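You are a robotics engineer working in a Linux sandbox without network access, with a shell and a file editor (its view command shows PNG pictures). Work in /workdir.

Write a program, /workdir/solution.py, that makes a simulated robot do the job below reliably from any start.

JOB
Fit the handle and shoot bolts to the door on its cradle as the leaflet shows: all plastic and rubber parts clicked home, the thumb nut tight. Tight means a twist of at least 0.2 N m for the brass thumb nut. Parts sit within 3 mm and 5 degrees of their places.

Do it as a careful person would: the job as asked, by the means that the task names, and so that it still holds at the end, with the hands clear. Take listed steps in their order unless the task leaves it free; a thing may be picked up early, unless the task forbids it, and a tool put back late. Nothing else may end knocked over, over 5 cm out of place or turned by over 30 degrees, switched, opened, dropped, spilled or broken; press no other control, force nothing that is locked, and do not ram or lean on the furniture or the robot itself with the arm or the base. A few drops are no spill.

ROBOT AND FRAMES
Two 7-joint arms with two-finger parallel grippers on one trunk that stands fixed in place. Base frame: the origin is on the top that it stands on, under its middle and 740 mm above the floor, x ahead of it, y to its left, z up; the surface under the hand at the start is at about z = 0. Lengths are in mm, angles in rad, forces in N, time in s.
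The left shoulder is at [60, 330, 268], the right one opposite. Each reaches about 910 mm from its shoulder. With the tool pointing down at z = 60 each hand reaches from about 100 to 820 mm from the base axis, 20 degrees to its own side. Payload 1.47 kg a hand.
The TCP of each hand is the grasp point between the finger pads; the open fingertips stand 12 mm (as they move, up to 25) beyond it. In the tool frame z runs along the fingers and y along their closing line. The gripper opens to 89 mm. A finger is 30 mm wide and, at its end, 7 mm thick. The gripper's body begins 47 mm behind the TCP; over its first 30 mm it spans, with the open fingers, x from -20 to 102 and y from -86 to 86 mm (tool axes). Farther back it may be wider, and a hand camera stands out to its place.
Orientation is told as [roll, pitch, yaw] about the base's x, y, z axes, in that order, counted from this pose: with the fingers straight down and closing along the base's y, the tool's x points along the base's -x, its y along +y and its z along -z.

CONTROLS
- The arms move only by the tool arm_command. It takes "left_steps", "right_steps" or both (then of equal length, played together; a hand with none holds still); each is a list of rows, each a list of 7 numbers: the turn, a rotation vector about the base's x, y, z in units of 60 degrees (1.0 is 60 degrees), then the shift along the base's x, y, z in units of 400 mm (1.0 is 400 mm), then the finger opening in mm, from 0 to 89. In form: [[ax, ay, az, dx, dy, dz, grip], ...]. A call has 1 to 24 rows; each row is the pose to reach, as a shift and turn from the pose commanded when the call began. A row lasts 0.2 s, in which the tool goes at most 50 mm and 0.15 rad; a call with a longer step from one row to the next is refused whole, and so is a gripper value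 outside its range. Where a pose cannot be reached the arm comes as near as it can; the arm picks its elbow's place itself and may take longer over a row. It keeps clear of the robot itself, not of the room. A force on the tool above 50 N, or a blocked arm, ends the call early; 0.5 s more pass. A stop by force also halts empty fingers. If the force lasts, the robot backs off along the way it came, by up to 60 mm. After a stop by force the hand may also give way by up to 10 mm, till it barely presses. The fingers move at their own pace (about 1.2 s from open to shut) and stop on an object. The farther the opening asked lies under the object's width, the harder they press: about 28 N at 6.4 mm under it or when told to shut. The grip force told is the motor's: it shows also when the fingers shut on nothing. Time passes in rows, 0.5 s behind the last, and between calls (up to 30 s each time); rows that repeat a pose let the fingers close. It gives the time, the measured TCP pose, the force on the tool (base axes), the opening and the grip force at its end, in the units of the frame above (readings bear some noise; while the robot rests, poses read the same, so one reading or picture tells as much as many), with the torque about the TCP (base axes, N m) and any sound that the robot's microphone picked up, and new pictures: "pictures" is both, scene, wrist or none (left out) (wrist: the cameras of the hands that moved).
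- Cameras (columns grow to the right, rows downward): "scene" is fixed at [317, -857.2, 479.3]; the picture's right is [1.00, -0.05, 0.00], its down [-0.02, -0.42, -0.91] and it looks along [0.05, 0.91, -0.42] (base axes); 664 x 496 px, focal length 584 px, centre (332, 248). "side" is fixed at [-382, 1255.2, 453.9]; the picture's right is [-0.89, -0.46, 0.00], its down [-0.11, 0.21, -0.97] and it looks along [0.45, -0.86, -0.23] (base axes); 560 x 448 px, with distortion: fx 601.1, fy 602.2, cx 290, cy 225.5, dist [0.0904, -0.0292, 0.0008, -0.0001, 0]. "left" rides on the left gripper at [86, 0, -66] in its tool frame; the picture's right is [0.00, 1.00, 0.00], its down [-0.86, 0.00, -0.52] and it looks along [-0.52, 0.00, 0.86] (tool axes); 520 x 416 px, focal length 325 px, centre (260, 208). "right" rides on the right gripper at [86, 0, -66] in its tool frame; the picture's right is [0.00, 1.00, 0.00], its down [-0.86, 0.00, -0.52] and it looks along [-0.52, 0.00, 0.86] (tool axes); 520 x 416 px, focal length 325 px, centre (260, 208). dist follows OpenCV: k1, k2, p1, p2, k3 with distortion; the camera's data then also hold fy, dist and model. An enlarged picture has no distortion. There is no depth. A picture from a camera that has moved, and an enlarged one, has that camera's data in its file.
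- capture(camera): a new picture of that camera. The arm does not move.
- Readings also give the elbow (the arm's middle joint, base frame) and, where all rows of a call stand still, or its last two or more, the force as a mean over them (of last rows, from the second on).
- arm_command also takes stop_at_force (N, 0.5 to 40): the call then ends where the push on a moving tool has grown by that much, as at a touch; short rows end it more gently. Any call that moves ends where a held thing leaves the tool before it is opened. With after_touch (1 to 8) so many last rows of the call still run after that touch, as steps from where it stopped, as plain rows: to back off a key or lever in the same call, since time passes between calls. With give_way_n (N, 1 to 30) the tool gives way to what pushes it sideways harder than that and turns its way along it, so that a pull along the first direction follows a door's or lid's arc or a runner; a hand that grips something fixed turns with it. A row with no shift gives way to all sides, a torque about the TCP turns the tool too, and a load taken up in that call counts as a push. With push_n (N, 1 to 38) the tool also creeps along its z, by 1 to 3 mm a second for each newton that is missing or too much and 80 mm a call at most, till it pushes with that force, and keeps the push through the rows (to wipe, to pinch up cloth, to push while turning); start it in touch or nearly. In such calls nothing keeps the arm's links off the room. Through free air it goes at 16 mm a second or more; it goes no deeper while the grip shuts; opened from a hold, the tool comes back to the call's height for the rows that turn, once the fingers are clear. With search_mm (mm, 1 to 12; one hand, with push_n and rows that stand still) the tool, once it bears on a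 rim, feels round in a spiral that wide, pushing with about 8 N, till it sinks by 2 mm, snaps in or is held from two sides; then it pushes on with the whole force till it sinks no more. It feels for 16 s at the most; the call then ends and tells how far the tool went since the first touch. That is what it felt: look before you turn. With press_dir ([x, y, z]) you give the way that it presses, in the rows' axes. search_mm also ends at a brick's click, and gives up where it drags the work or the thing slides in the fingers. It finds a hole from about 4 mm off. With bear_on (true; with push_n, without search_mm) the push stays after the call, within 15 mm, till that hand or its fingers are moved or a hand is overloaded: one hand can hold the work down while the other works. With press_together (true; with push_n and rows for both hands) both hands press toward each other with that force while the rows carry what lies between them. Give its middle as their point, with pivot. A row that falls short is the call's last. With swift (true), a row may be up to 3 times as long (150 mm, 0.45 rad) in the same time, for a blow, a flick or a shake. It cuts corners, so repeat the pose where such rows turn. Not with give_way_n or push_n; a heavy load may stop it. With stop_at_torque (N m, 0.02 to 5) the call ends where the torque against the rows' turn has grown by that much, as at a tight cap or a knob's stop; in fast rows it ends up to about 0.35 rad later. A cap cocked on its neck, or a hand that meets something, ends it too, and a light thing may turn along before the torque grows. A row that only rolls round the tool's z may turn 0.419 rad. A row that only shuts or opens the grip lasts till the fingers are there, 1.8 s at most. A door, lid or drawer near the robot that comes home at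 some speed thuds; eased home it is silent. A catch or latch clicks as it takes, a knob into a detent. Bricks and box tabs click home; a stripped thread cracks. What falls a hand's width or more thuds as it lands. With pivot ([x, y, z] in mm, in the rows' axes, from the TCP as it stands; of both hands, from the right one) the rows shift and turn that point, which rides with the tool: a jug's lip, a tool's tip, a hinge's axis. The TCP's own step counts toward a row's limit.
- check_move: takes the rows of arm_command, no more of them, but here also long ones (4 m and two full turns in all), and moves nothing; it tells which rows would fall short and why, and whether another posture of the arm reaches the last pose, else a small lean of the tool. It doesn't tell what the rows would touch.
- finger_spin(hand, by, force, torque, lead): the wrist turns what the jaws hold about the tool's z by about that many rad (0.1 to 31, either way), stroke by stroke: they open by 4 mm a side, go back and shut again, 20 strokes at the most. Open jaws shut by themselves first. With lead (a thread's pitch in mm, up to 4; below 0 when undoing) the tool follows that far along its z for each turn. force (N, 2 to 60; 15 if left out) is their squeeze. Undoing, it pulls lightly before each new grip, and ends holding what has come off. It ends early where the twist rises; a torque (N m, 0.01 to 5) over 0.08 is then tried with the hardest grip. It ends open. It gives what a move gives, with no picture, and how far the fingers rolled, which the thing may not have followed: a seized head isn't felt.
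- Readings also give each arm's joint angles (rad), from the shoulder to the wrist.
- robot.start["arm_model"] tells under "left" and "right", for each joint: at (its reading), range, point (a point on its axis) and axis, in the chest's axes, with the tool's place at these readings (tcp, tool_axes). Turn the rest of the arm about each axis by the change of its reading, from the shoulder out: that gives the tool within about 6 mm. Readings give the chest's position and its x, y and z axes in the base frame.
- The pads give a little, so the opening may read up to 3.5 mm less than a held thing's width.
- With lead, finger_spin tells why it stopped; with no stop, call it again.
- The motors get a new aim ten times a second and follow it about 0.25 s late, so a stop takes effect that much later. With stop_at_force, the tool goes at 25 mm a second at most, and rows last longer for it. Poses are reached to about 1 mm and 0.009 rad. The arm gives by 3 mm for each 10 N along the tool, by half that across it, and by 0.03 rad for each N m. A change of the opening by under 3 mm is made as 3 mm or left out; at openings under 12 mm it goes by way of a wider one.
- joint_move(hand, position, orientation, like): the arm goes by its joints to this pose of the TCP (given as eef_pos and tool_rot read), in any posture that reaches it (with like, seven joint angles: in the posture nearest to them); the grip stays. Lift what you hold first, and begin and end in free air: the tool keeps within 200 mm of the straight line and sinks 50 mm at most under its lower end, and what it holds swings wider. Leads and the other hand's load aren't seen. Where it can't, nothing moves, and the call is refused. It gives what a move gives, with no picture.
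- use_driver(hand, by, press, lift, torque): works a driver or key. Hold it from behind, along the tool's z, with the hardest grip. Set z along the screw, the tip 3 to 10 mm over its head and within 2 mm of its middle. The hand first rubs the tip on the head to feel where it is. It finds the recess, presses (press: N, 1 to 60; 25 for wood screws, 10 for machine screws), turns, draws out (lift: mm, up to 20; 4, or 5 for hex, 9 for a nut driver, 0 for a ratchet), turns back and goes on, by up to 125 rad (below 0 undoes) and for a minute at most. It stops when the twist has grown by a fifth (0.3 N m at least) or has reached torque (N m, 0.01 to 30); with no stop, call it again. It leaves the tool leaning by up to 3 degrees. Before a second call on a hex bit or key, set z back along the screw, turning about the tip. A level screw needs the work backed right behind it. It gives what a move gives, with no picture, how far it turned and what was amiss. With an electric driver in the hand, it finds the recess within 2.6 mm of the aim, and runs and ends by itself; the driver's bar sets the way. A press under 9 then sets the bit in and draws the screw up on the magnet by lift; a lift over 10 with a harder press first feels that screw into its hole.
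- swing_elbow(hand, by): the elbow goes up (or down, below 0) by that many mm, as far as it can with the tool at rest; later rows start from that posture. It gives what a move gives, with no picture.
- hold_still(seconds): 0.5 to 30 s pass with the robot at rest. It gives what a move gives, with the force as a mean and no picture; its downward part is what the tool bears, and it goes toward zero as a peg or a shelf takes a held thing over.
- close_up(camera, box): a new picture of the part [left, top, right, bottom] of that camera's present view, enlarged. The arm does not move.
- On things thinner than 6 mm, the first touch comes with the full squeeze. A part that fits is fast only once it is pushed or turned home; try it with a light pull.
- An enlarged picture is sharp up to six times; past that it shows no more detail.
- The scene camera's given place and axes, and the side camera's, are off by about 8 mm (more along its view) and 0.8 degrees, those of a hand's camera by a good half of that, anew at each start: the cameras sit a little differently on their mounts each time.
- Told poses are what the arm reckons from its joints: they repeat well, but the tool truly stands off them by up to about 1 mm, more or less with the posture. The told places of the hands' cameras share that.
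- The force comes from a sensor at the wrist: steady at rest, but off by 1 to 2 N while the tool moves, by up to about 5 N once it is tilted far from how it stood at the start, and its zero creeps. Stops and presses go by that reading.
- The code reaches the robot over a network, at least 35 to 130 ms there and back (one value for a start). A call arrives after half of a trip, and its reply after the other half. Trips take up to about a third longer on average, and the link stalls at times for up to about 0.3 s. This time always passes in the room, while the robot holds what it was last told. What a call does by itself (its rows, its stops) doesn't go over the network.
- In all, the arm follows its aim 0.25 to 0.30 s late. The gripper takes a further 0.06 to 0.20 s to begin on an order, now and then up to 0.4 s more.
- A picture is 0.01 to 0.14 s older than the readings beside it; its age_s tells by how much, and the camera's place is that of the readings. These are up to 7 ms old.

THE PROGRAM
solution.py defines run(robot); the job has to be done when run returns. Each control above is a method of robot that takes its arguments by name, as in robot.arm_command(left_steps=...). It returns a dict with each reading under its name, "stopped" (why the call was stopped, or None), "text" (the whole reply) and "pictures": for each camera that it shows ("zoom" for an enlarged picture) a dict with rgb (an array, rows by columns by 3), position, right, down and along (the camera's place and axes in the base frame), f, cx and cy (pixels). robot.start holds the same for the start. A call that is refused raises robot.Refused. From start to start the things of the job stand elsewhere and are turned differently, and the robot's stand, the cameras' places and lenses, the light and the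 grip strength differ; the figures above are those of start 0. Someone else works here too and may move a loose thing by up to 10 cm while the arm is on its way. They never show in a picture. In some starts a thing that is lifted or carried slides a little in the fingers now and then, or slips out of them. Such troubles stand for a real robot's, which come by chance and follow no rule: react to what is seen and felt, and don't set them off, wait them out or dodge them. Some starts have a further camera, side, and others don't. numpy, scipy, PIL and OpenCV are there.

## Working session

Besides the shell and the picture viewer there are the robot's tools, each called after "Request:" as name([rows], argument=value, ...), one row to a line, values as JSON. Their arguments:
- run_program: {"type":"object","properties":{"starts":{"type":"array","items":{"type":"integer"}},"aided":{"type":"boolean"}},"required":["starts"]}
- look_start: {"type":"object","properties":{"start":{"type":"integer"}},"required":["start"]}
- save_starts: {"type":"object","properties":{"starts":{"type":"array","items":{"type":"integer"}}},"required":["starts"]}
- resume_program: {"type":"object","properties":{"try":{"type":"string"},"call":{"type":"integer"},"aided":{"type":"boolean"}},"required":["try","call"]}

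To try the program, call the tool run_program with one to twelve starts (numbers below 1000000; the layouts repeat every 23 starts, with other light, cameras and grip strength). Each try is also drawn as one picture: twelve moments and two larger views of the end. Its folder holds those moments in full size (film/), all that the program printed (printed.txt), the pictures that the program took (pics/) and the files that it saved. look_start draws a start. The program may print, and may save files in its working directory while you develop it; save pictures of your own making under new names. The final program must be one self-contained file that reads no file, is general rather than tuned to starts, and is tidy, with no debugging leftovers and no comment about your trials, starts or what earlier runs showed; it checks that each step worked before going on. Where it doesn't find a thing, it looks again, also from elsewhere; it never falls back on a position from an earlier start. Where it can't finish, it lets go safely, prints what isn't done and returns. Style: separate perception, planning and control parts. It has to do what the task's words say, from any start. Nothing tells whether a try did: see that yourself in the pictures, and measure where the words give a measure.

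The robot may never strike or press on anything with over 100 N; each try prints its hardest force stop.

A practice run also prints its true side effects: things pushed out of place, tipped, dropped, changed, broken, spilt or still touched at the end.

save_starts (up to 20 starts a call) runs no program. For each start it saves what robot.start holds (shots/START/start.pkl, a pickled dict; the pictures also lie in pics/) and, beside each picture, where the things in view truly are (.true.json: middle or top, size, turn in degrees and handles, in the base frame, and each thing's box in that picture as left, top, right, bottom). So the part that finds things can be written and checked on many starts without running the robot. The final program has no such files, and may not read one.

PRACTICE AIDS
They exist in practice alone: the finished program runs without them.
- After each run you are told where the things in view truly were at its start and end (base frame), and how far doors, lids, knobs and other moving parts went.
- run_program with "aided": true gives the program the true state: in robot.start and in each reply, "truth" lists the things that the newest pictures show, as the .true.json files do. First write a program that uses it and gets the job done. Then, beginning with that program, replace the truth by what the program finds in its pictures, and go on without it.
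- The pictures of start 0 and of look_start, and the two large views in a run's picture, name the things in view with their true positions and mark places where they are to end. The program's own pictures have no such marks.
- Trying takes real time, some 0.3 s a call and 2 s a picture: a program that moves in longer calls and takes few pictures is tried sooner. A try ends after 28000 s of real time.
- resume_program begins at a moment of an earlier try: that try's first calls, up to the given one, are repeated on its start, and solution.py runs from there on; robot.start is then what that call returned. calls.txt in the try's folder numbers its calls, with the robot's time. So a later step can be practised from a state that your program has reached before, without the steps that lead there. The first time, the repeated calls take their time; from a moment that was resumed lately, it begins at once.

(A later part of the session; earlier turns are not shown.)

```bash
cd /workdir && cat src/10_geometry.py src/40_kinematics.py src/60_control.py; cat dev/build.py
```

```text
"""Fits a handle and shoot bolts to a door on its cradle, in the order of the leaflet.

Parts of this file: geometry, shapes of the things, perception, planning, control, the job.
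Lengths are in mm, angles in rad; poses are 4x4 matrices in the base frame.
"""
import functools
import itertools
from collections import namedtuple

import cv2
import numpy as np
from scipy.optimize import least_squares
from scipy.spatial.transform import Rotation

# ======================================================================================
# Geometry
# ======================================================================================

PI = np.pi
X, Y, Z = np.eye(3)
TOOL_DOWN = np.diag([-1.0, 1.0, -1.0])


def unit(v):
    v = np.asarray(v, float)
    return v / np.maximum(np.linalg.norm(v, axis=-1, keepdims=True), 1e-9)


def turn(vector):
    """Rotation matrix of a rotation vector."""
    return cv2.Rodrigues(np.asarray(vector, float))[0]


def turn_vector(matrix):
    return Rotation.from_matrix(matrix).as_rotvec()


def pose(rotation=None, position=None):
    T = np.eye(4)
    if rotation is not None:
        T[:3, :3] = rotation
    if position is not None:
        T[:3, 3] = position
    return T


def at(x=0.0, y=0.0, z=0.0, yaw=0.0):
    return pose(turn(yaw * Z), (x, y, z))


def inverse(T):
    return pose(T[:3, :3].T, -T[:3, :3].T @ T[:3, 3])


def apply(T, points):
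    return np.asarray(points, float) @ T[:3, :3].T + T[:3, 3]


def shifted(T, shift):
    return pose(T[:3, :3], T[:3, 3] + shift)


def moved(T, step):
    """T turned about its own origin by step[:3] and shifted by step[3:], in base axes."""
    return pose(turn(step[:3]) @ T[:3, :3], T[:3, 3] + step[3:])


def difference(A, B):
    """The step that takes pose B to pose A."""
    return np.r_[turn_vector(A[:3, :3] @ B[:3, :3].T), A[:3, 3] - B[:3, 3]]


def distance(A, B):
    return float(np.linalg.norm(A[:3, 3] - B[:3, 3]))


def angle(a, b):
    return float(np.arccos(np.clip(unit(a) @ unit(b), -1, 1)))


def align(a, b):
    """The smallest rotation that takes direction a to direction b."""
    axis = np.cross(a, b)
    if np.linalg.norm(axis) < 1e-6:
        axis = np.cross(a, X if abs(unit(a)[0]) < 0.9 else Y)
    return turn(unit(axis) * angle(a, b))


def yaw_of(T):
    return float(np.arctan2(T[1, 0], T[0, 0]))


def wrap(a, period=2 * PI):
    return (a + period / 2) % period - period / 2


def body_top(planes, x, y, swell=0.0):
    """The height of a convex body over each place; 0 beside it."""
    rise = np.where(np.abs(planes[:, 2]) < 1e-6, 1e-6, planes[:, 2])
    offsets = planes[:, 3] + swell * np.hypot(planes[:, 0], planes[:, 1])
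    bounds = (offsets - x[..., None] * planes[:, 0] - y[..., None] * planes[:, 1]) / rise
    top = bounds[..., rise > 0].min(axis=-1)
    return np.where(top >= bounds[..., rise < 0].max(axis=-1), top, 0.0)


class Solids:
    """A set of convex bodies, each given by its planes as rows (normal, offset) and its corners."""

    def __init__(self, bodies=()):
        self.bodies = list(bodies)
        self.planes = np.vstack([planes for planes, _ in self.bodies] or [np.zeros((0, 4))])
        self.corners = np.vstack([corners for _, corners in self.bodies] or [np.zeros((0, 3))])
        self.starts = np.cumsum([0] + [len(planes) for planes, _ in self.bodies[:-1]])

    def __add__(self, other):
        return Solids(self.bodies + other.bodies)

    def placed(self, T):
        back = pose(T[:3, :3].T, T[:3, :3].T @ T[:3, 3])
        return Solids((planes @ back, apply(T, corners)) for planes, corners in self.bodies)

    def gaps(self, points):
        """How far each point lies outside each body (below 0 inside)."""
        heights = points @ self.planes[:, :3].T - self.planes[:, 3]
        return np.maximum.reduceat(heights, self.starts, axis=1)

    def near(self, centre, radius):
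        if not self.bodies:
            return self
        return Solids(itertools.compress(self.bodies, self.gaps(np.array([centre]))[0] < radius))

    def clearance(self, points):
        return self.gaps(points).min(axis=1) if self.bodies else np.full(len(points), 1e3)

    def level_under(self, points):
        """The height of the first thing under each point, or of the bench."""
        heights = np.zeros(np.shape(points)[:-1])
        for planes, corners in self.bodies:
            top = body_top(planes, points[..., 0], points[..., 1])
            heights = np.maximum(heights, np.where(top <= points[..., 2], top, 0))
        return heights

    def _spans(self, points, eye, margin):
        """Where the line from each point (0) to the eye (1) enters and leaves each body."""
        room = self.planes[:, 3] + margin - points @ self.planes[:, :3].T
        rate = (eye - points) @ self.planes[:, :3].T
        rate[np.abs(rate) < 1e-9] = 1e-9
        crossing = room / rate
        enter = np.maximum.reduceat(np.where(rate < 0, crossing, 0.0), self.starts, axis=1)
        leave = np.minimum.reduceat(np.where(rate > 0, crossing, 1.0), self.starts, axis=1)
        return np.maximum(enter, 0), np.minimum(leave, 1)

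    def hide(self, points, eye, margin=0.0):
        """Which points cannot be seen from the eye; the margin swells the bodies."""
        if not self.bodies or not len(points):
            return np.zeros(len(points), bool)
        enter, leave = self._spans(points, eye, margin)
        return (enter < leave).any(axis=1)

    def first_hit(self, points, eye):
        """What the eye meets first on its way to each point."""
        if not self.bodies:
            return points
        enter, leave = self._spans(points, eye, 0.0)
        return points + (eye - points) * np.where(enter < leave, leave, 0).max(axis=1, keepdims=True)


class Shape:
    """A thing's convex bodies, and points along the edges that it shows in a picture."""

    def __init__(self, spacing=2.0):
        self.spacing = spacing
        self.points, self.tangents = np.zeros((0, 3)), np.zeros((0, 3))
        self.walls = np.zeros((0, 5))  # points on axes of round walls, with radius and flare
        self.solids = Solids()

    def _add(self, points, tangents):
        self.points = np.vstack([self.points, points])
        self.tangents = np.vstack([self.tangents, tangents])
        return self

    def _body(self, sides, foot, z0, top, z1):
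        corners = np.vstack([np.c_[foot, np.full(len(foot), z0)], np.c_[top, np.full(len(top), z1)]])
        self.solids += Solids([(np.vstack([sides, (0, 0, 1, z1), (0, 0, -1, -z0)]), corners)])

    def _fractions(self, length):
        count = max(2, int(round(length / self.spacing)))
        return (np.arange(count) + 0.5) / count

    def line(self, a, b):
        a, b = np.array(a, float), np.array(b, float)
        s = self._fractions(np.linalg.norm(b - a))
        return self._add(a + s[:, None] * (b - a), np.tile(unit(b - a), (len(s), 1)))

    def outline(self, polygon, z):
        for a, b in zip(polygon, polygon[1:] + polygon[:1]):
            self.line((*a, z), (*b, z))
        return self

    def circle(self, r, z, x=0.0, y=0.0):
        a = 2 * PI * self._fractions(max(2 * PI * r, 12 * self.spacing))
        return self._add(np.c_[x + r * np.cos(a), y + r * np.sin(a), z + 0 * a],
                         np.c_[-np.sin(a), np.cos(a), 0 * a])

    def prism(self, polygon, z0, z1, edges="top foot sides"):
        """A convex polygon, anticlockwise, raised from z0 to z1."""
        corners = np.array(polygon, float)
        normals = unit((np.roll(corners, -1, axis=0) - corners)[:, ::-1] * (1, -1))
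        sides = np.c_[normals, np.zeros(len(corners)), (normals * corners).sum(axis=1)]
        self._body(sides, corners, z0, corners, z1)
        if "top" in edges:
            self.outline(polygon, z1)
        if "foot" in edges:
            self.outline(polygon, z0)
        if "sides" in edges:
            for corner in polygon:
                self.line((*corner, z0), (*corner, z1))
        return self

    def box(self, x0, x1, y0, y1, z0, z1, edges="top foot sides"):
        return self.prism(rectangle(x0, x1, y0, y1), z0, z1, edges)

    def cone(self, r0, z0, r1, z1, x=0.0, y=0.0, edges="top foot sides", facets=20):
        flare = (r1 - r0) / (z1 - z0)
        a = 2 * PI * np.arange(facets) / facets
        sides = np.c_[np.cos(a), np.sin(a), -flare + 0 * a,
                      r0 * np.cos(PI / facets) - flare * z0 + x * np.cos(a) + y * np.sin(a)]
        ring = np.c_[np.cos(a + PI / facets), np.sin(a + PI / facets)]
        self._body(sides / np.hypot(1, flare), (x, y) + r0 * ring, z0, (x, y) + r1 * ring, z1)
        if "top" in edges:
            self.circle(r1, z1, x, y)
        if "foot" in edges:
            self.circle(r0, z0, x, y)
        if "sides" in edges:
            s = self._fractions(2 * (z1 - z0))
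            self.walls = np.vstack([self.walls, np.c_[x + 0 * s, y + 0 * s, z0 + s * (z1 - z0),
                                                      r0 + s * (r1 - r0), flare + 0 * s]])
        return self

    def cylinder(self, r, z0, z1, x=0.0, y=0.0, edges="top foot sides", facets=20):
        return self.cone(r, z0, r, z1, x, y, edges, facets)

    def join(self, other, T):
        """Adds a shape without round walls at pose T."""
        self.solids += other.solids.placed(T)
        return self._add(apply(T, other.points), other.tangents @ T[:3, :3].T)

    def edges(self, eye):
        """Edge points and tangents, with the contours of round walls as seen from the eye."""
        points, tangents = [self.points], [self.tangents]
        axis, radius, flare = self.walls[:, :3], self.walls[:, 3], self.walls[:, 4]
        sight = eye - axis
        cosine = (radius + flare * sight[:, 2]) / np.maximum(np.hypot(sight[:, 0], sight[:, 1]), 1e-6)
        shown = np.abs(cosine) < 1
        for side in (-1, 1):
            a = np.arctan2(sight[:, 1], sight[:, 0]) + side * np.arccos(np.clip(cosine, -1, 1))
            outward = np.c_[np.cos(a), np.sin(a), 0 * a]
            points.append((axis + radius[:, None] * outward)[shown])
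            tangents.append(unit(Z + flare[:, None] * outward)[shown])
        return np.vstack(points), np.vstack(tangents)


def rectangle(x0, x1, y0, y1):
    (x0, x1), (y0, y1) = sorted((x0, x1)), sorted((y0, y1))
    return [(x0, y0), (x1, y0), (x1, y1), (x0, y1)]


# ======================================================================================
# Planning
# ======================================================================================

class Kinematics:
    """One arm's joints. Postures keep the elbow up: the third joint stays at zero."""

    SOLVED = [0, 1, 3, 4, 5, 6]

    def __init__(self, model, chest):
        self.zero = np.array(model["at"])
        self.limits = np.array(model["range"])
        self.points = apply(chest, model["point"])
        self.axes = unit(np.array(model["axis"]) @ chest[:3, :3].T)
        self.tool = chest @ pose(Rotation.from_matrix(np.array(model["tool_axes"]).T).as_matrix(), model["tcp"])
        self.shoulder = self.points[0]

    def chain(self, joints):
        """Tool poses, and the points and axes of the joints, for rows of joint angles."""
        joints = np.atleast_2d(joints)
        R, p = np.tile(np.eye(3), (len(joints), 1, 1)), np.zeros((len(joints), 3))
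        points, axes = [], []
        for point, axis, a in zip(self.points, self.axes, (joints - self.zero).T):
            points.append(R @ point + p)
            axes.append(R @ axis)
            K = np.cross(np.eye(3), axis)
            R = R @ (np.eye(3) + np.sin(a)[:, None, None] * K + (1 - np.cos(a))[:, None, None] * (K @ K))
            p = points[-1] - R @ point
        tools = np.tile(np.eye(4), (len(joints), 1, 1))
        tools[:, :3, :3], tools[:, :3, 3] = R @ self.tool[:3, :3], R @ self.tool[:3, 3] + p
        return tools, np.stack(points, axis=1), np.stack(axes, axis=1)

    def solve(self, targets):
        """Joint angles for tool poses, and how far each posture keeps from the arm's limits.

        That room is in rad; it is below zero where the pose is out of reach.
        """
        targets = np.reshape(targets, (-1, 4, 4))
        joints = np.tile([0.0, 0.0, 0.0, 2.0, 0.0, 1.2, 0.0], (len(targets), 1))
        wrist = targets[:, :3, 3] - 247 * targets[:, :3, 2] - self.shoulder
        joints[:, 0] = np.arctan2(wrist[:, 1], wrist[:, 0]) * np.sign(self.axes[0, 2])
        tools, _, axes = self.chain(joints)
        twist = Rotation.from_matrix(targets[:, :3, :3] @ tools[:, :3, :3].transpose(0, 2, 1)).as_quat()
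        joints[:, 6] = 2 * np.arctan2((twist[:, :3] * axes[:, 6]).sum(axis=1), twist[:, 3])
        for _ in range(16):
            tools, points, axes = self.chain(joints)
            error = np.c_[turn_vector(targets[:, :3, :3] @ tools[:, :3, :3].transpose(0, 2, 1)),
                          (targets[:, :3, 3] - tools[:, :3, 3]) / 300]
            if np.abs(error).max() < 1e-3:
                break
            J = np.concatenate([axes, np.cross(axes, tools[:, None, :3, 3] - points) / 300], axis=2)[:, self.SOLVED]
            step = np.linalg.solve(J @ J.transpose(0, 2, 1) + 1e-3 * np.eye(6), J @ error[..., None])[..., 0]
            joints[:, self.SOLVED] += step / np.maximum(np.abs(step).max(axis=1, keepdims=True) / 0.5, 1)
        joints[:, [0, 4, 6]] = wrap(joints[:, [0, 4, 6]])
        room = np.minimum(joints - self.limits[:, 0], self.limits[:, 1] - joints) * (1, 1, 1, 2, 1, 1, 1)
        room = np.minimum.reduce([room.min(axis=1), joints[:, 5] - 0.15, joints[:, 3] - 0.6])
        return joints, np.where(np.abs(error).max(axis=1) < 3e-3, room, -1.0)

    def spare(self, joints):
        """How much room the arm leaves to the rest of the robot, for rows of joint angles."""
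        tools, points, _ = self.chain(joints)
        limbs = [(points[:, 4] + share * (points[:, 3] - points[:, 4]), 78) for share in (0.2, 0.4, 0.6)]
        limbs += [(points[:, 4], 70), (points[:, 6], 62)]
        limbs += [(tools[:, :3, :3] @ np.array(point, float) + tools[:, :3, 3], radius)
                  for point, radius in (((0, 0, -110), 50), ((0, 0, -20), 70), ((90, 0, -85), 35))]
        x, y, z = self.shoulder
        posts = [((x, -y, z), 200 * Z, 121), ((x, -y, 0), z * Z, 45),
                 ((0, 0, 0), 70 * Z, 20), ((-60, 0, 0), 600 * Z, 36)]
        column, chest = ((x, y, 0), 195 * Z, 60), ((-10, -260, 200), 520 * Y, 42)
        gripper = [(tools[:, :3, 3] + depth * tools[:, :3, 2], radius) for depth, radius in ((5, 49), (-56, 69))]
        pairs = [*itertools.product(limbs, posts), *itertools.product([*gripper, limbs[4], limbs[-1]], [column]),
                 (limbs[3], chest)]
        return np.min([np.linalg.norm(limb - np.clip(limb, start, start + span), axis=1) - radius - girth
                       for (limb, radius), (start, span, girth) in pairs], axis=0)

    def forearm(self, joints):
        """Points on the underside of the forearm and the wrist, for rows of joint angles."""
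        points = self.chain(joints)[1]
        line = points[:, 4, None] + (points[:, 3] - points[:, 4])[:, None] * np.array([[0], [0.3], [0.6]])
        hull = np.array([(0, 0, -62), (60, 0, -30), (-60, 0, -30), (0, 60, -30), (0, -60, -30)])
        return (line[:, :, None] + hull).reshape(len(points), -1, 3)


# ======================================================================================
# Control
# ======================================================================================

class Trouble(Exception):
    """A step did not go as planned."""


class Rig:
    """The robot, with its newest readings."""

    def __init__(self, robot):
        self.robot, self.readings = robot, robot.start
        self.hands = [Hand(self, side, name) for side, name in enumerate(("left", "right"))]
        self.clicks = 0  # those that were heard, less those that were heard coming undone
        self.loss = {}  # where the hands stood when a held thing fell

    def call(self, control, **arguments):
        try:
            self.readings = getattr(self.robot, control)(**arguments)
        except self.robot.Refused as refusal:
            raise Trouble(f"{control} was refused: {refusal}") from None
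        heard = str(self.readings.get("heard"))
        self.clicks += heard.count("snap") + heard.count("click") - heard.count("pop")
        if "left the tool" in str(self.readings["stopped"]):
            self.loss = {hand: hand.pose for hand in self.hands}
        return self.readings

    def play(self, paths, **options):
        """Runs rows that take each hand through its poses; tells why they were stopped."""
        steps = {hand.name + "_steps": hand.rows(path) for hand, path in paths.items()}
        reply = self.call("arm_command", **steps, **options)
        short = {what: why for what, why in reply.items() if "out of reach" in what}
        for hand, path in paths.items():
            if any(hand.name in what for what in short) and distance(hand.pose, path[-1]) > 8:
                hand.beyond.append(path[-1])
        return reply["stopped"] or next(iter(short.values()), None)

    def move(self, targets, stride=45.0, rest=0, **options):
        """Takes hands straight to their targets, by so many mm a row, and rests for some rows."""
        steps = {hand: difference(target, hand.pose) for hand, target in targets.items()}
        count = int(np.ceil(max(max(np.linalg.norm(s[:3]) / 0.14, np.linalg.norm(s[3:]) / stride, 1)
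                                for s in steps.values())))
        calls = int(np.ceil(count / (24 - rest)))
        count = int(np.ceil(count / calls))
        shares = np.minimum(np.arange(1, count + rest + 1) / count, 1) / calls
        for _ in range(calls):
            paths = {hand: [moved(hand.pose, step * share) for share in shares] for hand, step in steps.items()}
            stopped = self.play(paths, **options)
            if stopped:
                return stopped
        return None


class Hand:
    """One arm with its gripper and its camera."""

    def __init__(self, rig, side, name):
        self.rig, self.side, self.name = rig, side, name
        start = rig.readings
        chest = pose(np.array(start["chest axes"]).T, start["chest position"])
        self.kinematics = Kinematics(start["arm_model"][name], chest)
        self.opening = min(self.gap, 89.0)
        self.lens = View(start["pictures"][name], name)
        self.mount = inverse(self.pose) @ self.lens.told
        self.correction = np.eye(4)
        self.parked = False
        self.beyond = []  # poses that the arm would not go to

    def _reading(self, key):
        return self.rig.readings[f"{self.name}_{key}"]

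    @property
    def pose(self):
        return pose(Rotation.from_euler("xyz", self._reading("tool_rot")).as_matrix() @ TOOL_DOWN,
                    self._reading("eef_pos"))

    @property
    def joints(self):
        return np.array(self._reading("joint angles"))

    @property
    def gap(self):
        return self._reading("finger_gap")

    @property
    def force(self):
        return np.array(self._reading("force"))

    @property
    def twist(self):
        return float(self.pose[:3, 2] @ self._reading("wrist_torque"))

    def holds(self, width):
        return max(width - 6, 1.5) < self.gap < width + 2.5

    def rows(self, path):
        scale = np.repeat([PI / 3, 400.0], 3)
        return [[*map(float, difference(T, self.pose) / scale), float(self.opening)] for T in path]

    def move(self, target, **options):
        return self.rig.move({self: target}, **options)

    def reach(self, target, **options):
        """A straight move that has to arrive, or else is taken back."""
        start = self.pose
        if distance(start, target) > 1.5:
            stopped = self.move(target, **options)
            if distance(self.pose, target) > (3 if stopped else 8):
                self.move(start, stride=30)
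                raise Trouble(f"the {self.name} hand did not get there: {stopped}")

    def rise(self, height):
        """Goes straight up, and on where only a change of its load has stopped it."""
        top = shifted(self.pose, height * Z)
        if "left the tool" in (self.move(top, stride=30) or ""):
            self.move(top, stride=30)

    def jaws(self, opening):
        if abs(opening - self.opening) > 2:
            self.opening = opening
            self.rig.play({self: [self.pose]})

    def bear_down(self, rows, **options):
        """Pushes straight down for some rows."""
        return self.rig.play({self: [self.pose] * rows}, press_dir=[0, 0, -1], **options)

    def change_push(self, newtons):
        """Presses down so much harder, or less, making up for how the arm yields: upward and outward."""
        outward = unit((self.pose[:3, 3] - self.kinematics.shoulder) * (1, 1, 0))
        self.move(shifted(self.pose, -newtons * (0.25 * outward + 0.5 * Z)), stride=7 if newtons < 0 else 2)

    def _swing(self, target, joints):
        orientation = Rotation.from_matrix(target[:3, :3] @ TOOL_DOWN).as_euler("xyz")
        stopped = self.rig.call("joint_move", hand=self.name, position=target[:3, 3].tolist(),
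                                orientation=orientation.tolist(), like=joints.tolist())["stopped"]
        if stopped:
            raise Trouble(f"the {self.name} arm was stopped: {stopped}")

    def lead(self, tools):
        """Takes the tool through a line of poses that lie close together."""
        path = [self.pose]
        for T in tools:
            step = difference(T, path[-1])
            count = int(max(np.linalg.norm(step[:3]) / 0.12, np.linalg.norm(step[3:]) / 40)) + 1
            path += [moved(path[-1], step * (k + 1) / count) for k in range(count)]
        for k in range(1, len(path), 18):
            rows = path[k:k + 18]
            stopped = self.rig.play({self: rows})
            if distance(self.pose, rows[-1]) > 5:
                reached = int(np.argmin([distance(self.pose, T) for T in path]))
                for T in path[max(reached - 4, 0):max(reached, 1)][::-1]:
                    self.move(T)
                raise Trouble(f"the {self.name} arm was stopped: {stopped}")

    def follow(self, outward, joints, inward):
        """Takes a planned way. Where the arm won't go by its joints, the tool is led along the same path."""
        self.parked = False
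        for T in outward:
            self.reach(T)
        tools = [*self.kinematics.chain(joints)[0][:-1], inward[0]]
        span = np.abs(joints[-1] - joints[0])
        ends = np.linspace(0, len(joints) - 1, int(max(span[0] / 1.1, span[4] / 1.6)) + 2).round().astype(int)
        for first, last in zip(ends, ends[1:]):
            try:
                self._swing(tools[last], joints[last])
            except Trouble:
                if distance(self.pose, tools[first]) > 20:
                    raise
                self.lead(tools[first + 1:last + 1])
        for T in inward:
            self.reach(T)

    def _close_up(self, corner, size):
        box = [*map(float, corner), *map(float, np.minimum(corner + size, self.lens.size))]
        return self.rig.robot.close_up(camera=self.name, box=box)["pictures"]["zoom"]

    def _view(self, picture):
        return View(picture, self.name, self.correction, finger_solids(self.gap).placed(self.pose))

    def look(self, point, width):
        """An enlarged view that shows so many mm around a point."""
        self.lens.pose = self.pose @ self.mount @ self.correction
        size = self.lens.size * np.clip(width / self.lens.pixel_size(point) / self.lens.size[1], 1 / 6, 1)
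        corner = np.clip(self.lens.project(point) - size / 2, 0, self.lens.size - size)
        return self._view(self._close_up(corner, size))

    def overview(self):
        """The camera's whole view, put together from four enlarged tiles of matched brightness."""
        size = self.lens.size / 2
        pictures = [self._close_up(size * corner, size) for corner in ((0, 0), (1, 0), (0, 1), (1, 1))]
        a, b, c, d = (picture["rgb"].astype(np.float32) + 1 for picture in pictures)
        b *= np.median(a[:, -1] / b[:, 0], axis=0)
        c *= np.median(a[-1] / c[0], axis=0)
        d *= np.median(b[-1] / d[0], axis=0)
        return self._view(dict(pictures[0], rgb=np.vstack([np.hstack([a, b]), np.hstack([c, d])])))


"""build.py [--final] [extra files...]: concatenates src/*.py (+ dev extras) into solution.py"""
import glob,sys
args=[a for a in sys.argv[1:] if not a.startswith('--')]
text=''.join(open(f).read() for f in sorted(glob.glob('/workdir/src/*.py'))).rstrip()+'\n'
if '--final' not in sys.argv:
    for a in args+['dev/record.py']: text+='\n\n'+open('/workdir/'+a).read()
compile(text,'solution.py','exec')
open('/workdir/solution.py','w').write(text); print(len(text.splitlines()),'lines')
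```

```bash
cd /workdir && sed -n 1,240p src/45_planner.py
```

```text
class Relief:
    """The height of the things over a stretch of the bench, with the things swollen by three margins."""

    def __init__(self, solids, low, high, cell, margins):
        self.low, self.cell = np.array(low, float), cell
        heights = np.zeros(np.ceil((high - self.low) / cell).astype(int), np.float32)
        for planes, corners in solids.bodies:
            first = np.maximum((corners.min(axis=0)[:2] - margins[0] - self.low) // cell, 0).astype(int)
            last = np.minimum((corners.max(axis=0)[:2] + margins[0] - self.low) // cell + 2, heights.shape).astype(int)
            if np.all(last > first):
                x, y = np.mgrid[first[0]:last[0], first[1]:last[1]] * cell + self.low[:, None, None]
                patch = heights[first[0]:last[0], first[1]:last[1]]
                np.maximum(patch, body_top(planes, x, y, margins[0]), out=patch)
        sizes = [2 * round((margin - margins[0]) / cell) + 1 for margin in margins]
        self.heights = np.dstack([cv2.dilate(heights, cv2.getStructuringElement(cv2.MORPH_ELLIPSE, (size, size)))
                                  for size in sizes])

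    def room(self, points):
        """For each row of points, how far the lowest stays above the things, at each margin."""
        points = points.astype(np.float32)
        rows, columns = ((points[..., k] - np.float32(self.low[k])) / np.float32(self.cell) for k in (0, 1))
        heights = cv2.remap(self.heights, columns, rows, cv2.INTER_NEAREST)
        return np.stack([(points[..., 2] - heights[..., k]).min(axis=1) for k in range(3)], axis=1)

    def room_at(self, tools, probes):
        """The same for probe points that ride with each of some tool poses."""
        probes = np.c_[probes, np.ones(len(probes))].T.astype(np.float32)
        batches = np.array_split(np.asarray(tools, np.float32)[:, :3], len(tools) // 300 + 1)
        return np.vstack([self.room((batch.reshape(-1, 4) @ probes).reshape(len(batch), 3, -1).swapaxes(1, 2))
                          for batch in batches])


@functools.lru_cache(None)
def probes_of(gap, sweep):
    """Probe points on the fingers, and on the rest of the hand."""
    boxes = finger_boxes(gap, sweep)
    return box_probes(boxes[:8], 3.4), box_probes(boxes[8:] + HAND_BOXES, 15.0)


Holds = namedtuple("Holds", "poses widths costs leaders")
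Holds.__doc__ = "Tool poses in a part's frame; leaders names for each a hold that is turned the same way."
Berth = namedtuple("Berth", "pose release care anchor perch", defaults=[0.0])
Berth.__doc__ = """A place for a part: how far above it the fingers may let go, the cost of a leaning tool,
the thing with the hole or pin that takes the part, if any, and how high the part rests till it is made fast."""
Options = namedtuple("Options", "keys tools parts joints costs")
Options.__doc__ = "The holds that work at a berth; a key numbers the hand and the hold."
Grip = namedtuple("Grip", "hand tool part width opening room berth")
Grip.__doc__ = "Poses of the tool and of the part, the part's width, the opening and the room under the fingers."


HEADROOM = 55.0  # how far above its work a hand comes and goes
TILTS = np.radians([a + b for a in range(0, 360, 90) for b in (0, 10, 18, 25, 35, 45, 55, 65, 72, 80)])


@functools.lru_cache(None)
def holds_of(kind):
    """All the ways in which the pads can cover enough of a pinch of this kind of part."""
    body = np.vstack([kind.shape.points, kind.shape.solids.corners])
    offsets = np.array([(across, 0, depth) for across in range(-12, 13, 2) for depth in range(-4, 9)])
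    poses, widths, costs, leaders = [], [], [], []
    for pinch in kind.pinches:
        side, tip, endwise = np.cross(pinch.up, pinch.axis), fingertip(pinch.width), pinch.axis is Z
        face = np.array([a * pinch.half_length * side + b * pinch.half_height * pinch.up
                         for a in np.linspace(-1, 1, 9) for b in np.linspace(-1, 1, 13)])
        tilts = [0.0] if endwise and not kind.folds else TILTS
        for tilt, flip in itertools.product(tilts, (1, -1) if kind.folds == 1 or endwise else (1,)):
            z = -np.cos(tilt) * pinch.up - np.sin(tilt) * side
            R = np.c_[np.cross(flip * pinch.axis, z), flip * pinch.axis, z]
            pads, rest = (points @ R - offsets[:, None] for points in (face, body - pinch.middle))
            # the pads end a little short of the fingertips
            cover = (np.abs(pads[..., 0]) < 14.5) * np.clip(-pads[..., 2] / 2.5 - 0.3, 0, 1)
            share = cover.mean(axis=1) * (cover.max(axis=1) > 0.85)
            in_way = (np.abs(rest[..., 1]) > pinch.width / 2 + 0.3) & (np.abs(rest[..., 0]) < 17) & (rest[..., 2] < 1)
            enough = share > (0.7 if endwise else 0.2)
            if kind in THIN_KINDS and tilt % PI == 0:  # upright fingers can go on down to the ground
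                enough |= (offsets[:, 2] >= 0) & (np.abs(offsets[:, 0]) <= 8)
            good = np.flatnonzero(enough & ~(in_way | (rest[..., 2] < -55)).any(axis=1))
            if len(good):
                leaders += [len(poses) + len(good) // 2] * len(good)
            for k in good:
                poses.append(pose(R, pinch.middle + R @ (offsets[k] - tip * Z)))
                hidden = max(-inverse(poses[-1])[0, 3] - 25, 0)  # the seat should lie on the camera's side
                widths.append(pinch.width)
                costs.append(4 * (1 - share[k]) ** 2 + 0.04 * abs(offsets[k, 0]) + 0.04 * abs(offsets[k, 2] - 4)
                             + 0.3 * hidden + pinch.cost)
    return Holds(*map(np.array, (poses, widths, costs, leaders)))


def alike(poses, T, span, turned):
    """Which of some poses lie within so many mm and rad of another."""
    near = np.linalg.norm(poses[:, :3, 3] - T[:3, 3], axis=1) < span
    return near & ((poses[:, :3, :3] * T[:3, :3]).sum(axis=(1, 2)) > 1 + 2 * np.cos(turned))


def tool_down(position, yaw, pitch=0.0):
    return pose(turn(yaw * Z) @ turn(pitch * Y) @ TOOL_DOWN, position)


class Planner:
    """Plans for the bench as it is known now, leaving out the things that are being worked on."""

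    REGRIP = 4.0  # the cost of setting a part down on its way

    def __init__(self, bench, hands, without=(), failed=()):
        self.bench, self.hands, self.failed = bench, hands, failed
        self.solids = bench.solids(without)
        self.coarse = Relief(self.solids + TRUNK_PLATE, (-200, -1300), (950, 1300), 4.0, (6, 12, 22))
        self._fine = {}

    def fine(self, point):
        key = tuple(np.round(point[:2] / 20))
        if key not in self._fine:
            self._fine[key] = Relief(self.solids, 20 * np.array(key) - 90, 20 * np.array(key) + 90, 0.5, (0.7, 2, 4.5))
        return self._fine[key]

    def postures(self, hand, tools):
        """Joint angles for tool poses, with a cost that is infinite where the arm can't go or rise from."""
        joints, room = hand.kinematics.solve(tools)
        spare, rows = hand.kinematics.spare(joints), room > 0
        if rows.any():
            raised, room_above = hand.kinematics.solve(at(z=HEADROOM) @ tools[rows])
            room[rows] = np.minimum(room[rows], room_above + 0.02)
            spare[rows] = np.minimum(spare[rows], hand.kinematics.spare(raised))
        clear = self.coarse.room(hand.kinematics.forearm(joints))[:, 0] > 0
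        cost = 8 * np.maximum(0.3 - room, 0) + np.maximum(70 - spare, 0) ** 2 / 1000 + 0.5 * hand.parked
        cost += 5.0 * sum(alike(tools, tool, 70, 0.5) for failed_hand, tool in self.failed if failed_hand is hand)
        for tool in hand.beyond:
            clear &= ~alike(tools, tool, 25, 0.25)
        return joints, np.where((room > 0.04) & clear & (spare > 0), cost, np.inf)

    def crowding(self, tools, width, sweep):
        """The cost of how near the hand comes to other things at each pose; infinite where it would touch."""
        fingers, body = probes_of(width, sweep)
        room = self.fine(np.median(tools[:, :3, 3], axis=0)).room_at(tools, fingers)
        costs = 1.2 * np.maximum(1.5 - room[:, 0], 0) + (room[:, 1:] < 0.3) @ (2.0, 0.7)
        costs[room[:, 0] < 0.3] = np.inf
        free = np.isfinite(costs)
        if free.any():
            room = self.coarse.room_at(tools[free], body)
            costs[free] += np.where(room[:, 0] > 3, (room[:, 1:] < (6, 12)) @ (1.5, 0.4), np.inf)
        return costs

    def options(self, kind, holds, berth, placing):
        """The holds that work for picking a part from a berth, or for placing it there."""
        parts = np.array([berth.pose @ face @ twin for face in kind.faces for twin in kind.twins])
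        parts[:, 2, 3] += placing * berth.release
        leaders, group = np.unique(holds.leaders, return_inverse=True)
        led = parts[:, None] @ holds.poses[leaders]
        lean, slope = np.arccos(np.clip(-led[..., 2, 2], -1, 1)), np.abs(led[..., 2, 1])
        usable = (lean < 1.16) & (slope < (0.15 if placing else 0.6))
        joints, reach = np.zeros((2, *usable.shape, 7)), np.full((2, *usable.shape), np.inf)
        for side, hand in enumerate(self.hands if usable.any() else ()):
            joints[side][usable], reach[side][usable] = self.postures(hand, led[usable])
        reach += (berth.care if placing else 1.5) * lean ** 2 + 6 * slope + 0.5 * np.maximum(-led[..., 2, 0], 0)
        reach += 0.3 * berth.release * (placing and berth.anchor is None)
        variant, hold = np.nonzero(np.isfinite(reach).any(axis=0)[:, group])
        tools, costs = parts[variant] @ holds.poses[hold], np.zeros(len(hold))
        for width in np.unique(holds.widths[hold]):
            rows = holds.widths[hold] == width
            costs[rows] = self.crowding(tools[rows], width, 5 if placing else 7)
        costs = costs + reach[:, variant, group[hold]]
        side, row = np.nonzero(np.isfinite(costs))
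        return Options(side * len(holds.poses) + hold[row], tools[row], parts[variant[row]],
                       joints[side, variant[row], group[hold[row]]], costs[side, row])

    def _grip(self, holds, options, row, berth, sweeps):
        side, hold = divmod(options.keys[row], len(holds.poses))
        tool, width = options.tools[row], holds.widths[hold]
        rooms = [self.fine(tool[:3, 3]).room_at([tool], probes_of(width, sweep)[0])[0] for sweep in sweeps]
        sweep = max([s for s, room in zip(sweeps, rooms) if room[1] > 0.3], default=sweeps[0])
        return Grip(self.hands[side], tool, options.parts[row], width, width + sweep, rooms[0][0], berth)

    def route(self, part, goals, stops=()):
        """The first pick and placement on the cheapest way of a part to one of the goals, by way of any stops.

        Gives its cost too, which is infinite where there is no way.
        """
        kind, holds, here = part.kind, holds_of(part.kind), Berth(part.pose, 0, 0, None)
        styles = np.tile(holds.costs, 2)

        def cheapest(options):
            costs = np.full(len(styles), np.inf)
            np.minimum.at(costs, options.keys, options.costs)
            return costs

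        pick = self.options(kind, holds, here, False)
        if not len(pick.keys):
            return np.inf, None, None
        berths = [*goals, *stops]
        places = [self.options(kind, holds, berth, True) for berth in berths]
        arrivals = np.array([cheapest(place) for place in places])
        departures = [cheapest(self.options(kind, holds, stop, False)) + styles + self.REGRIP for stop in stops]
        onward = np.r_[np.zeros(len(goals)), np.full(len(stops), np.inf)]
        for _ in range(3):
            remainder = (arrivals + onward[:, None]).min(axis=0)
            onward[len(goals):] = [(departure + remainder).min() for departure in departures]
        totals = arrivals + onward[:, None] + cheapest(pick) + styles
        best = (np.inf, None, None, None)
        for index, key in zip(*np.unravel_index(np.argsort(totals, axis=None)[:200], totals.shape)):
            if totals[index, key] >= best[0]:
                break
            place, hand = places[index], self.hands[key // len(holds.poses)]
            first, second = np.flatnonzero(pick.keys == key), np.flatnonzero(place.keys == key)
            travel = (np.abs(pick.joints[first] - hand.joints).max(axis=1)[:, None]
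                      + np.abs(pick.joints[first, None] - place.joints[second]).max(axis=2))
            costs = pick.costs[first, None] + place.costs[second] + 0.15 * travel + onward[index] + styles[key]
            a, b = np.unravel_index(costs.argmin(), costs.shape)
            best = min(best, (costs[a, b], index, first[a], second[b]), key=lambda choice: choice[0])
        cost, index, first, second = best
        if index is None:
            return np.inf, None, None
        return (cost, self._grip(holds, pick, first, here, (7, 11, 16)),
                self._grip(holds, places[index], second, berths[index], (5, 9)))

    def journey(self, part, seats=()):
        """The route to the first of some seats, with as few stops tried as will do; without seats, to a free spot.

        At a stop the part stands on the board, or lies in its usual way, as it does now, or on its side.
        """
        if not seats:
            route = self.route(part, self.spots(part))
            return route if route[0] < 12 else self.route(part, self.spots(part) + self.spots(part, part.pose))
        goals, stops = seats[:1], seats[1:] + self.stands(part.kind)
        route = self.route(part, goals, stops)
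        for limit, rest in zip((17, 28, 45), (None, part.pose, *part.kind.rests[1:2])):
            if route[0] > limit:
                stops = stops + self.spots(part, rest)
                route = self.route(part, goals, stops)
        return route

    def placement(self, hand, kind, held, width, berths):
        """The best way to place a part as the hand now holds it, or None."""
        holds = Holds(np.array([inverse(held)]), np.array([width]), np.zeros(1), np.zeros(1, int))
        choices = []
        for berth in berths:
            options = self.options(kind, holds, berth, True)
            costs = options.costs + 0.3 * np.abs(options.joints - hand.joints).max(axis=1, initial=0)
            choices += [(costs[row], options, row, berth) for row in np.flatnonzero(options.keys == hand.side)]
        if not choices:
            return None
```

```bash
cd /workdir && sed -n 240,480p src/45_planner.py
```

```text
            return None
        return self._grip(holds, *min(choices, key=lambda choice: choice[0])[1:], (5, 9))

    def stands(self, kind):
        """The free places on the kit board where a part can stand upright."""
        places = {GUIDE: GUIDE_STANDS, BUFFER: BUFFER_STANDS}.get(kind, [])
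        poses = [self.bench.board.pose @ at(x, y, BOARD_TOP) for x, y in places]
        free = [T for T in poses if self.coarse.room_at([T], kind.shape.points * (1, 1, 0))[0, 1] > -1]
        return [Berth(T, 4.0, 2.0, self.bench.board) for T in free]

    def spots(self, part, rest=None, releases=(1.0, 6.0)):
        """Berths on free stretches of the bench, near a part and where both arms reach.

        The part lies there in its usual way, or tilted as in a given pose.
        """
        kind, near = part.kind, part.middle
        rest = kind.rests[0] if rest is None else kind.grounded(rest[:3, :3])
        heights = self.coarse.heights[..., 0]
        rows, columns = np.mgrid[:heights.shape[0]:3, :heights.shape[1]:3].reshape(2, -1)
        points = np.c_[self.coarse.low + self.coarse.cell * np.c_[rows, columns], heights[rows, columns]]
        offsets = points[:, 1] - self.bench.cradle.pose[1, 3]
        inside = (points[:, 0] > 110) & (points[:, 0] < 620) & (offsets > -510) & (offsets < 400)
        free = np.full(len(points), -kind.radius)
        for level in (0, BOARD_TOP):
            bare = (np.abs(heights - level) < 0.5).astype(np.uint8)
            free += cv2.distanceTransform(bare, cv2.DIST_L2, 5)[rows, columns] * self.coarse.cell
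        points, free = points[inside & (free > 12)], free[inside & (free > 12)]
        if not len(points):
            return []
        reaches = np.array([np.linalg.norm((points - hand.kinematics.shoulder)[:, :2], axis=1) for hand in self.hands])
        strain = np.maximum(np.abs(reaches - 430) - 130, 0) / 25
        costs = np.maximum(70 - free, 0) / 8 + 2 * (points[:, 2] > 0) + np.linalg.norm(points - near, axis=1) / 300
        chosen = {int(np.argmin(costs + share)) for share in (strain.min(axis=0), strain.max(axis=0))}
        return [Berth(shifted(T, points[k]), release, 1.5, None)
                for k in chosen for release in releases for T in kind.spun(rest, PI / 3)]

    def placement_aside(self, hand, part, held, width):
        """The same on a free stretch of the bench: lying in its usual way if it can, else as it is held."""
        for rest in (None, tool_down((0, 0, 0), 0) @ held, hand.pose @ held):
            grip = self.placement(hand, part.kind, held, width, self.spots(part, rest, (1, 5, 10, 18)))
            if grip:
                return grip
        return None

    @staticmethod
    def _pushers(part, frame, dragging):
        """Poses of shut fingers just behind, or on top of, a part that is to go along a frame's x, and their costs."""
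        corners = apply(inverse(frame) @ part.pose, part.shape.solids.corners)
        (rear, _, low), high = corners.min(axis=0), corners[:, 2].max()
        top = corners[corners[:, 2] > high - 0.8]
        tools, costs = [], []
        for yaw, pitch, roll in itertools.product(range(4), (0, 0.35, -0.35, 0.7, -0.7), np.arange(-3, 4) * 0.22):
            R = turn(roll * X) @ turn(pitch * Y) @ turn(yaw * PI / 2 * Z) @ TOOL_DOWN
            fingers = probes_of(0.0, 0.0)[0] @ R.T
            lowest, places = fingers[:, 2].min(), []
            if dragging:
                tip = fingers[fingers[:, 2] < lowest + 0.8].mean(axis=0)
                for aside in 0.35 * np.ptp(top, axis=0) * np.array([0 * X, X, -X, Y, -Y]):
                    place = top.mean(axis=0) + aside - tip
                    places.append((np.r_[place[:2], high + 1.2 - lowest], 0.2 * np.linalg.norm(aside)))
            else:
                for z, aside in itertools.product((low + 2, (low + high) / 2 - 1), (0, -4, 4)):
                    tips = fingers[fingers[:, 2] - lowest < max(high - z, 1)]
                    places.append(((rear - 3 - tips[:, 0].max(), aside - tips[:, 1].mean(), z - lowest),
                                   0.2 * abs(aside) + (yaw % 2 == 0) + 0.2 * (z - low)))
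            tools += [frame @ pose(R, place) for place, _ in places]
            costs += [3 * pitch ** 2 + 4 * roll ** 2 + cost for _, cost in places]
        return np.array(tools), np.array(costs)

    def _pushes(self, part, dragging):
        """The free pushes of a part: each with its shift, the fingers' first poses and their costs."""
        middle, corners = part.middle, apply(part.pose, part.shape.solids.corners)
        span, floor = part.kind.radius + 190, corners[:, 2].min()
        around, crowded = (Relief(solids, middle[:2] - span, middle[:2] + span, 1.0, (0.7, 2, 4.5))
                           for solids in (self.solids, self.solids + part.solids))
        core, near = middle + (0.7, 0.7, 0) * (corners - middle), self.solids.near(middle, span)
        core[:, 2] = floor + 2.5
        fingers, body = probes_of(0.0, 0.0)
        headings, axis = np.arange(24) * PI / 12, part.pose[:3, 2]
        if dragging and not part.kind.folds and abs(axis[2]) < 0.5:  # dragged across its axis, it would only roll
            headings = np.arctan2(axis[1], axis[0]) + np.array([0, PI])
        for heading in headings:
            frame = at(*middle[:2], 0, heading)
            tools, costs = self._pushers(part, frame, dragging)
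            for length in range(0, 131, 10):
                shift = length * frame[:3, 0]
                room = (around if length else crowded).room_at(pose(position=shift) @ tools, fingers)
                tools, costs = tools[room[:, 0] > 0.3], (costs + 0.3 * (room[:, 1] < 0.3))[room[:, 0] > 0.3]
                if len(tools):
                    clear = self.coarse.room_at(pose(position=shift) @ tools, body)[:, 0] > 3
                    best = np.argsort(costs[clear])[:240]
                    tools, costs = tools[clear][best], costs[clear][best]
                blocked = near.clearance(core + shift).min() < 0 or near.level_under(core + shift).max() < floor - 2.5
                if not len(tools) or (length and blocked):
                    break
                if length in (20, 40, 60, 90, 130):
                    yield shift, tools[:120], costs[:120]

    def _shoves(self, part, dragging):
        """Some pushes or drags that the arms can do, each with a cost that tells how well the part then lies."""
        corners, pushes, choices = apply(part.pose, part.shape.solids.corners), [], []
        for shift, tools, costs in self._pushes(part, dragging):
            gap = min(self.solids.clearance(corners + shift + 3 * Z).min(), 45)
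            cost = 0.05 * np.linalg.norm(shift) - 0.1 * gap + 0.1 * max(110 - (part.middle + shift)[0], 0)
            pushes.append((shift, tools, costs + cost))
        for shift, tools, costs in sorted(pushes, key=lambda push: push[2].min()):
            totals = np.array([costs + sum(self.postures(hand, pose(position=end) @ tools)[1] for end in (0, shift))
                               for hand in self.hands])
            side, row = np.unravel_index(totals.argmin(), totals.shape)
            if np.isfinite(totals[side, row]):
                there = Berth(shifted(part.pose, shift), 0, 0, None)
                picks = self.options(part.kind, holds_of(part.kind), there, False)
                cost = totals[side, row] + picks.costs.min(initial=20) - np.log1p(len(picks.keys)) + 4 * dragging
                choices.append((cost, self.hands[side], tools[row], shift, dragging))
            if len(choices) >= 12 and min(choice[0] for choice in choices) < 3 + 4 * dragging or len(choices) >= 40:
                break
        return choices

    def shove(self, part):
        """The best way to move a part with shut fingers to where it can be taken, or None.

        Gives the hand, its first pose, its shift, and whether it drags the part by its top rather than pushing it.
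        """
        choices = self._shoves(part, False)
        if min((choice[0] for choice in choices), default=np.inf) > 6:
            choices += self._shoves(part, True)
        return min(choices, key=lambda choice: choice[0])[1:] if choices else None

    def touch(self, point, gap, sweep, leans):
        """The best hand and pose for bringing the fingertips, at a gap, down on a point; or None."""
        tools, costs = [], []
        for yaw, lean in itertools.product(np.arange(24) * PI / 12, leans):
            for across in [12 * np.sign(lean)] if lean else (0, -4, 4) if len(leans) > 1 else (0,):
                tools.append(tool_down(point, yaw, lean) @ at(across, 0, -fingertip(gap)))
                costs.append(30 * lean ** 2 + 0.1 * abs(across))
        tools = np.array(tools)
        return self._best(self.hands, tools, costs + self.crowding(tools, gap, sweep))

    def _best(self, hands, tools, costs):
        choices = []
        for hand in hands:
            joints, reach = self.postures(hand, tools)
            totals = costs + reach + 0.3 * np.abs(joints - hand.joints).max(axis=1)
            choices.append((totals.min(), hand, tools[totals.argmin()]))
        cost, hand, tool = min(choices, key=lambda choice: choice[0])
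        return (hand, tool) if np.isfinite(cost) else None

    def viewpoint(self, hands, point, reach, pitch, radius=0.0, unlike=(), heading=None):
        """The best hand and pose for seeing a point from so far off, from another side than some views."""
        targets = point + radius * np.array([X, -X, Y, -Y, 0 * Z]) + 3 * Z
        others = (self.solids + TRUNK_PLATE).near(point, reach)
        tools, costs = [], []
        for yaw, lean, scale in itertools.product(np.arange(24) * PI / 12, (0.55, 0.25, -0.05, -0.35), (1, 1.3)):
            camera = tool_down((0, 0, 0), yaw, lean) @ hands[0].mount
            eye = point - scale * reach * camera[:3, 2]
            tools.append(tool_down(eye - camera[:3, 3], yaw, lean))
            same = sum(max(0.6 - angle(eye - point, view.eye - point), 0) for view in unlike)
            hidden = others.hide(targets, eye).mean() if radius else 0
            astray = 0 if heading is None else abs(wrap(yaw - heading))
            costs.append(3 * abs(lean - pitch) + 5 * (scale - 1) + 12 * same + 6 * hidden + 1.2 * astray)
        tools = np.array(tools)
        room = self.coarse.room_at(tools, self._outline(89.0))[:, 2]
        return self._best(hands, tools, np.where(room > 25, costs, np.inf))

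    def parking(self, hand):
        """A pose out of the other arm's way."""
        place = (170, 2.5 * hand.kinematics.shoulder[1], 330)
        tools = np.array([tool_down(place, yaw) for yaw in np.arange(24) * PI / 12])
        return self._best([hand], tools, 0.0)[1]

    @staticmethod
    def _outline(gap):
        return box_probes(finger_boxes(gap) + HAND_BOXES, 25.0)

    def way(self, hand, target, load=None):
        """A free way to a pose: straight moves out, joint angles across, and straight moves in."""
        probes = np.vstack([self._outline(hand.gap)] + ([] if load is None else [load]))
        tight = hand.kinematics.spare([hand.joints, hand.kinematics.solve(target)[0][0]]).min(initial=0) - 3

        def gates(T):
            """Poses to swing from or to: their cost, the corner on the way, the pose, its joints and the room."""
            outward = (T[:3, 3] - hand.kinematics.shoulder) * (1, 1, 0)
            easier = unit(outward) * np.clip(400 - np.linalg.norm(outward), -180, 120)
            legs = [[shifted(T, lift * Z + share * step) for share in np.linspace(0, 1, 8)]
                    for lift in (0, 30, 65, 110, 170, 250) for step in (0 * X, 110 * X, easier)]
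            legs += [[shifted(T, share * (easier + lift * Z)) for share in np.linspace(0, 1, 8)] for lift in (70, 150)]
            ends = np.array([leg[k] for leg in legs for k in (0, -1)])
            joints, reach = hand.kinematics.solve(ends)
            reach[hand.kinematics.spare(joints) < tight] = -1
            for tool in hand.beyond:
                reach[alike(ends, tool, 25, 0.25) & ~alike(ends, T, 1, 0.1)] = -1
            rooms = [self.coarse.room_at(leg, probes)[:, 0].min() + 10 if distance(leg[0], leg[-1]) else np.inf
                     for leg in legs]
            return [(distance(T, leg[0]) + 1.5 * distance(leg[0], leg[-1]), leg[0], leg[-1], q, room)
                    for leg, q, r, room in zip(legs, joints[1::2], np.minimum(reach[::2], reach[1::2]), rooms)
                    if r > 0 or distance(T, leg[-1]) < 1]

        choices = []
        outs = [gate if gate[0] else (*gate[:3], hand.joints, gate[4]) for gate in gates(hand.pose)]
        for out, into in sorted(itertools.product(outs, gates(target)), key=lambda pair: pair[0][0] + pair[1][0]):
            joints = np.linspace(out[3], into[3], int(np.abs(into[3] - out[3]).max() / 0.06) + 2)
            swing = self.coarse.room_at(hand.kinematics.chain(joints)[0], probes)[:, 1:].mean(axis=1).min()
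            least = min(out[4], into[4], swing, self.coarse.room(hand.kinematics.forearm(joints))[:, 0].min() + 18,
                        hand.kinematics.spare(joints).min() - tight + 15)
            choices.append((least, (out[1:3], joints, (into[2], into[1], target))))
            if least >= 18:
                break
        least, way = max(choices, key=lambda choice: choice[0])
        return way if least > 10 else None

    def door_grips(self, poses):
        """Tool poses in the door's frame for carrying it by opposite places of its wall, one for each hand.

        They have to work at each of some poses of the door, the first of which is its present one.
        """
        places = [((x, 179.15), 0.0, abs(x) / 30) for x in (0, -25, 25)]
        places += [((x, y), PI / 2, 1.0) for x in (-64.15, 64.15) for y in (140, 120)]
        turns, choices = list(itertools.product((0, PI), np.radians(range(-30, 31, 10)))), []
        for (x, y), yaw, cost in places:
            grips = {}
            for hand, side in zip(self.hands, (1, -1)):
                holds = np.array([tool_down((side * x, side * y, 5 + 14 * abs(np.sin(lean))), yaw + flip, lean)
                                  @ at(z=-fingertip(2)) for flip, lean in turns])
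                costs = 6 * np.square(turns)[:, 1] + sum(self.crowding(T @ holds, 2.0, 16) for T in poses)
                costs += np.where(np.abs(holds[:, :3, 1] @ poses[0][2, :3]) < 0.35, 0, np.inf)
                raised, reach = self.postures(hand, shifted(poses[0], 110 * Z) @ holds)
                for T in poses[:2]:
                    joints, further = self.postures(hand, T @ holds)
                    reach = reach + np.where(np.abs(joints - raised).max(axis=1) < 2.5, further, np.inf)
                grips[hand], cost = holds[(costs + reach).argmin()], cost + (costs + reach).min()
            choices.append((cost, grips))
        cost, grips = min(choices, key=lambda choice: choice[0])
        return grips if np.isfinite(cost) else None
```

```bash
cd /workdir && python dev/build.py --final && awk 'length>120' solution.py; python -m pyflakes solution.py 2>/dev/null; grep -n "open(\|pickle\|truth\|imwrite" solution.py; mkdir -p dev/keep44 && cp src/*.py dev/keep44/ && cp solution.py dev/keep44/solution_final.py.txt; tail -5 solution.py
```

```text
2737 lines


def run(robot):
    undone = Fitter(robot).work()
    print("NOT DONE: " + "; ".join(undone) if undone else "All steps are done.")
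```

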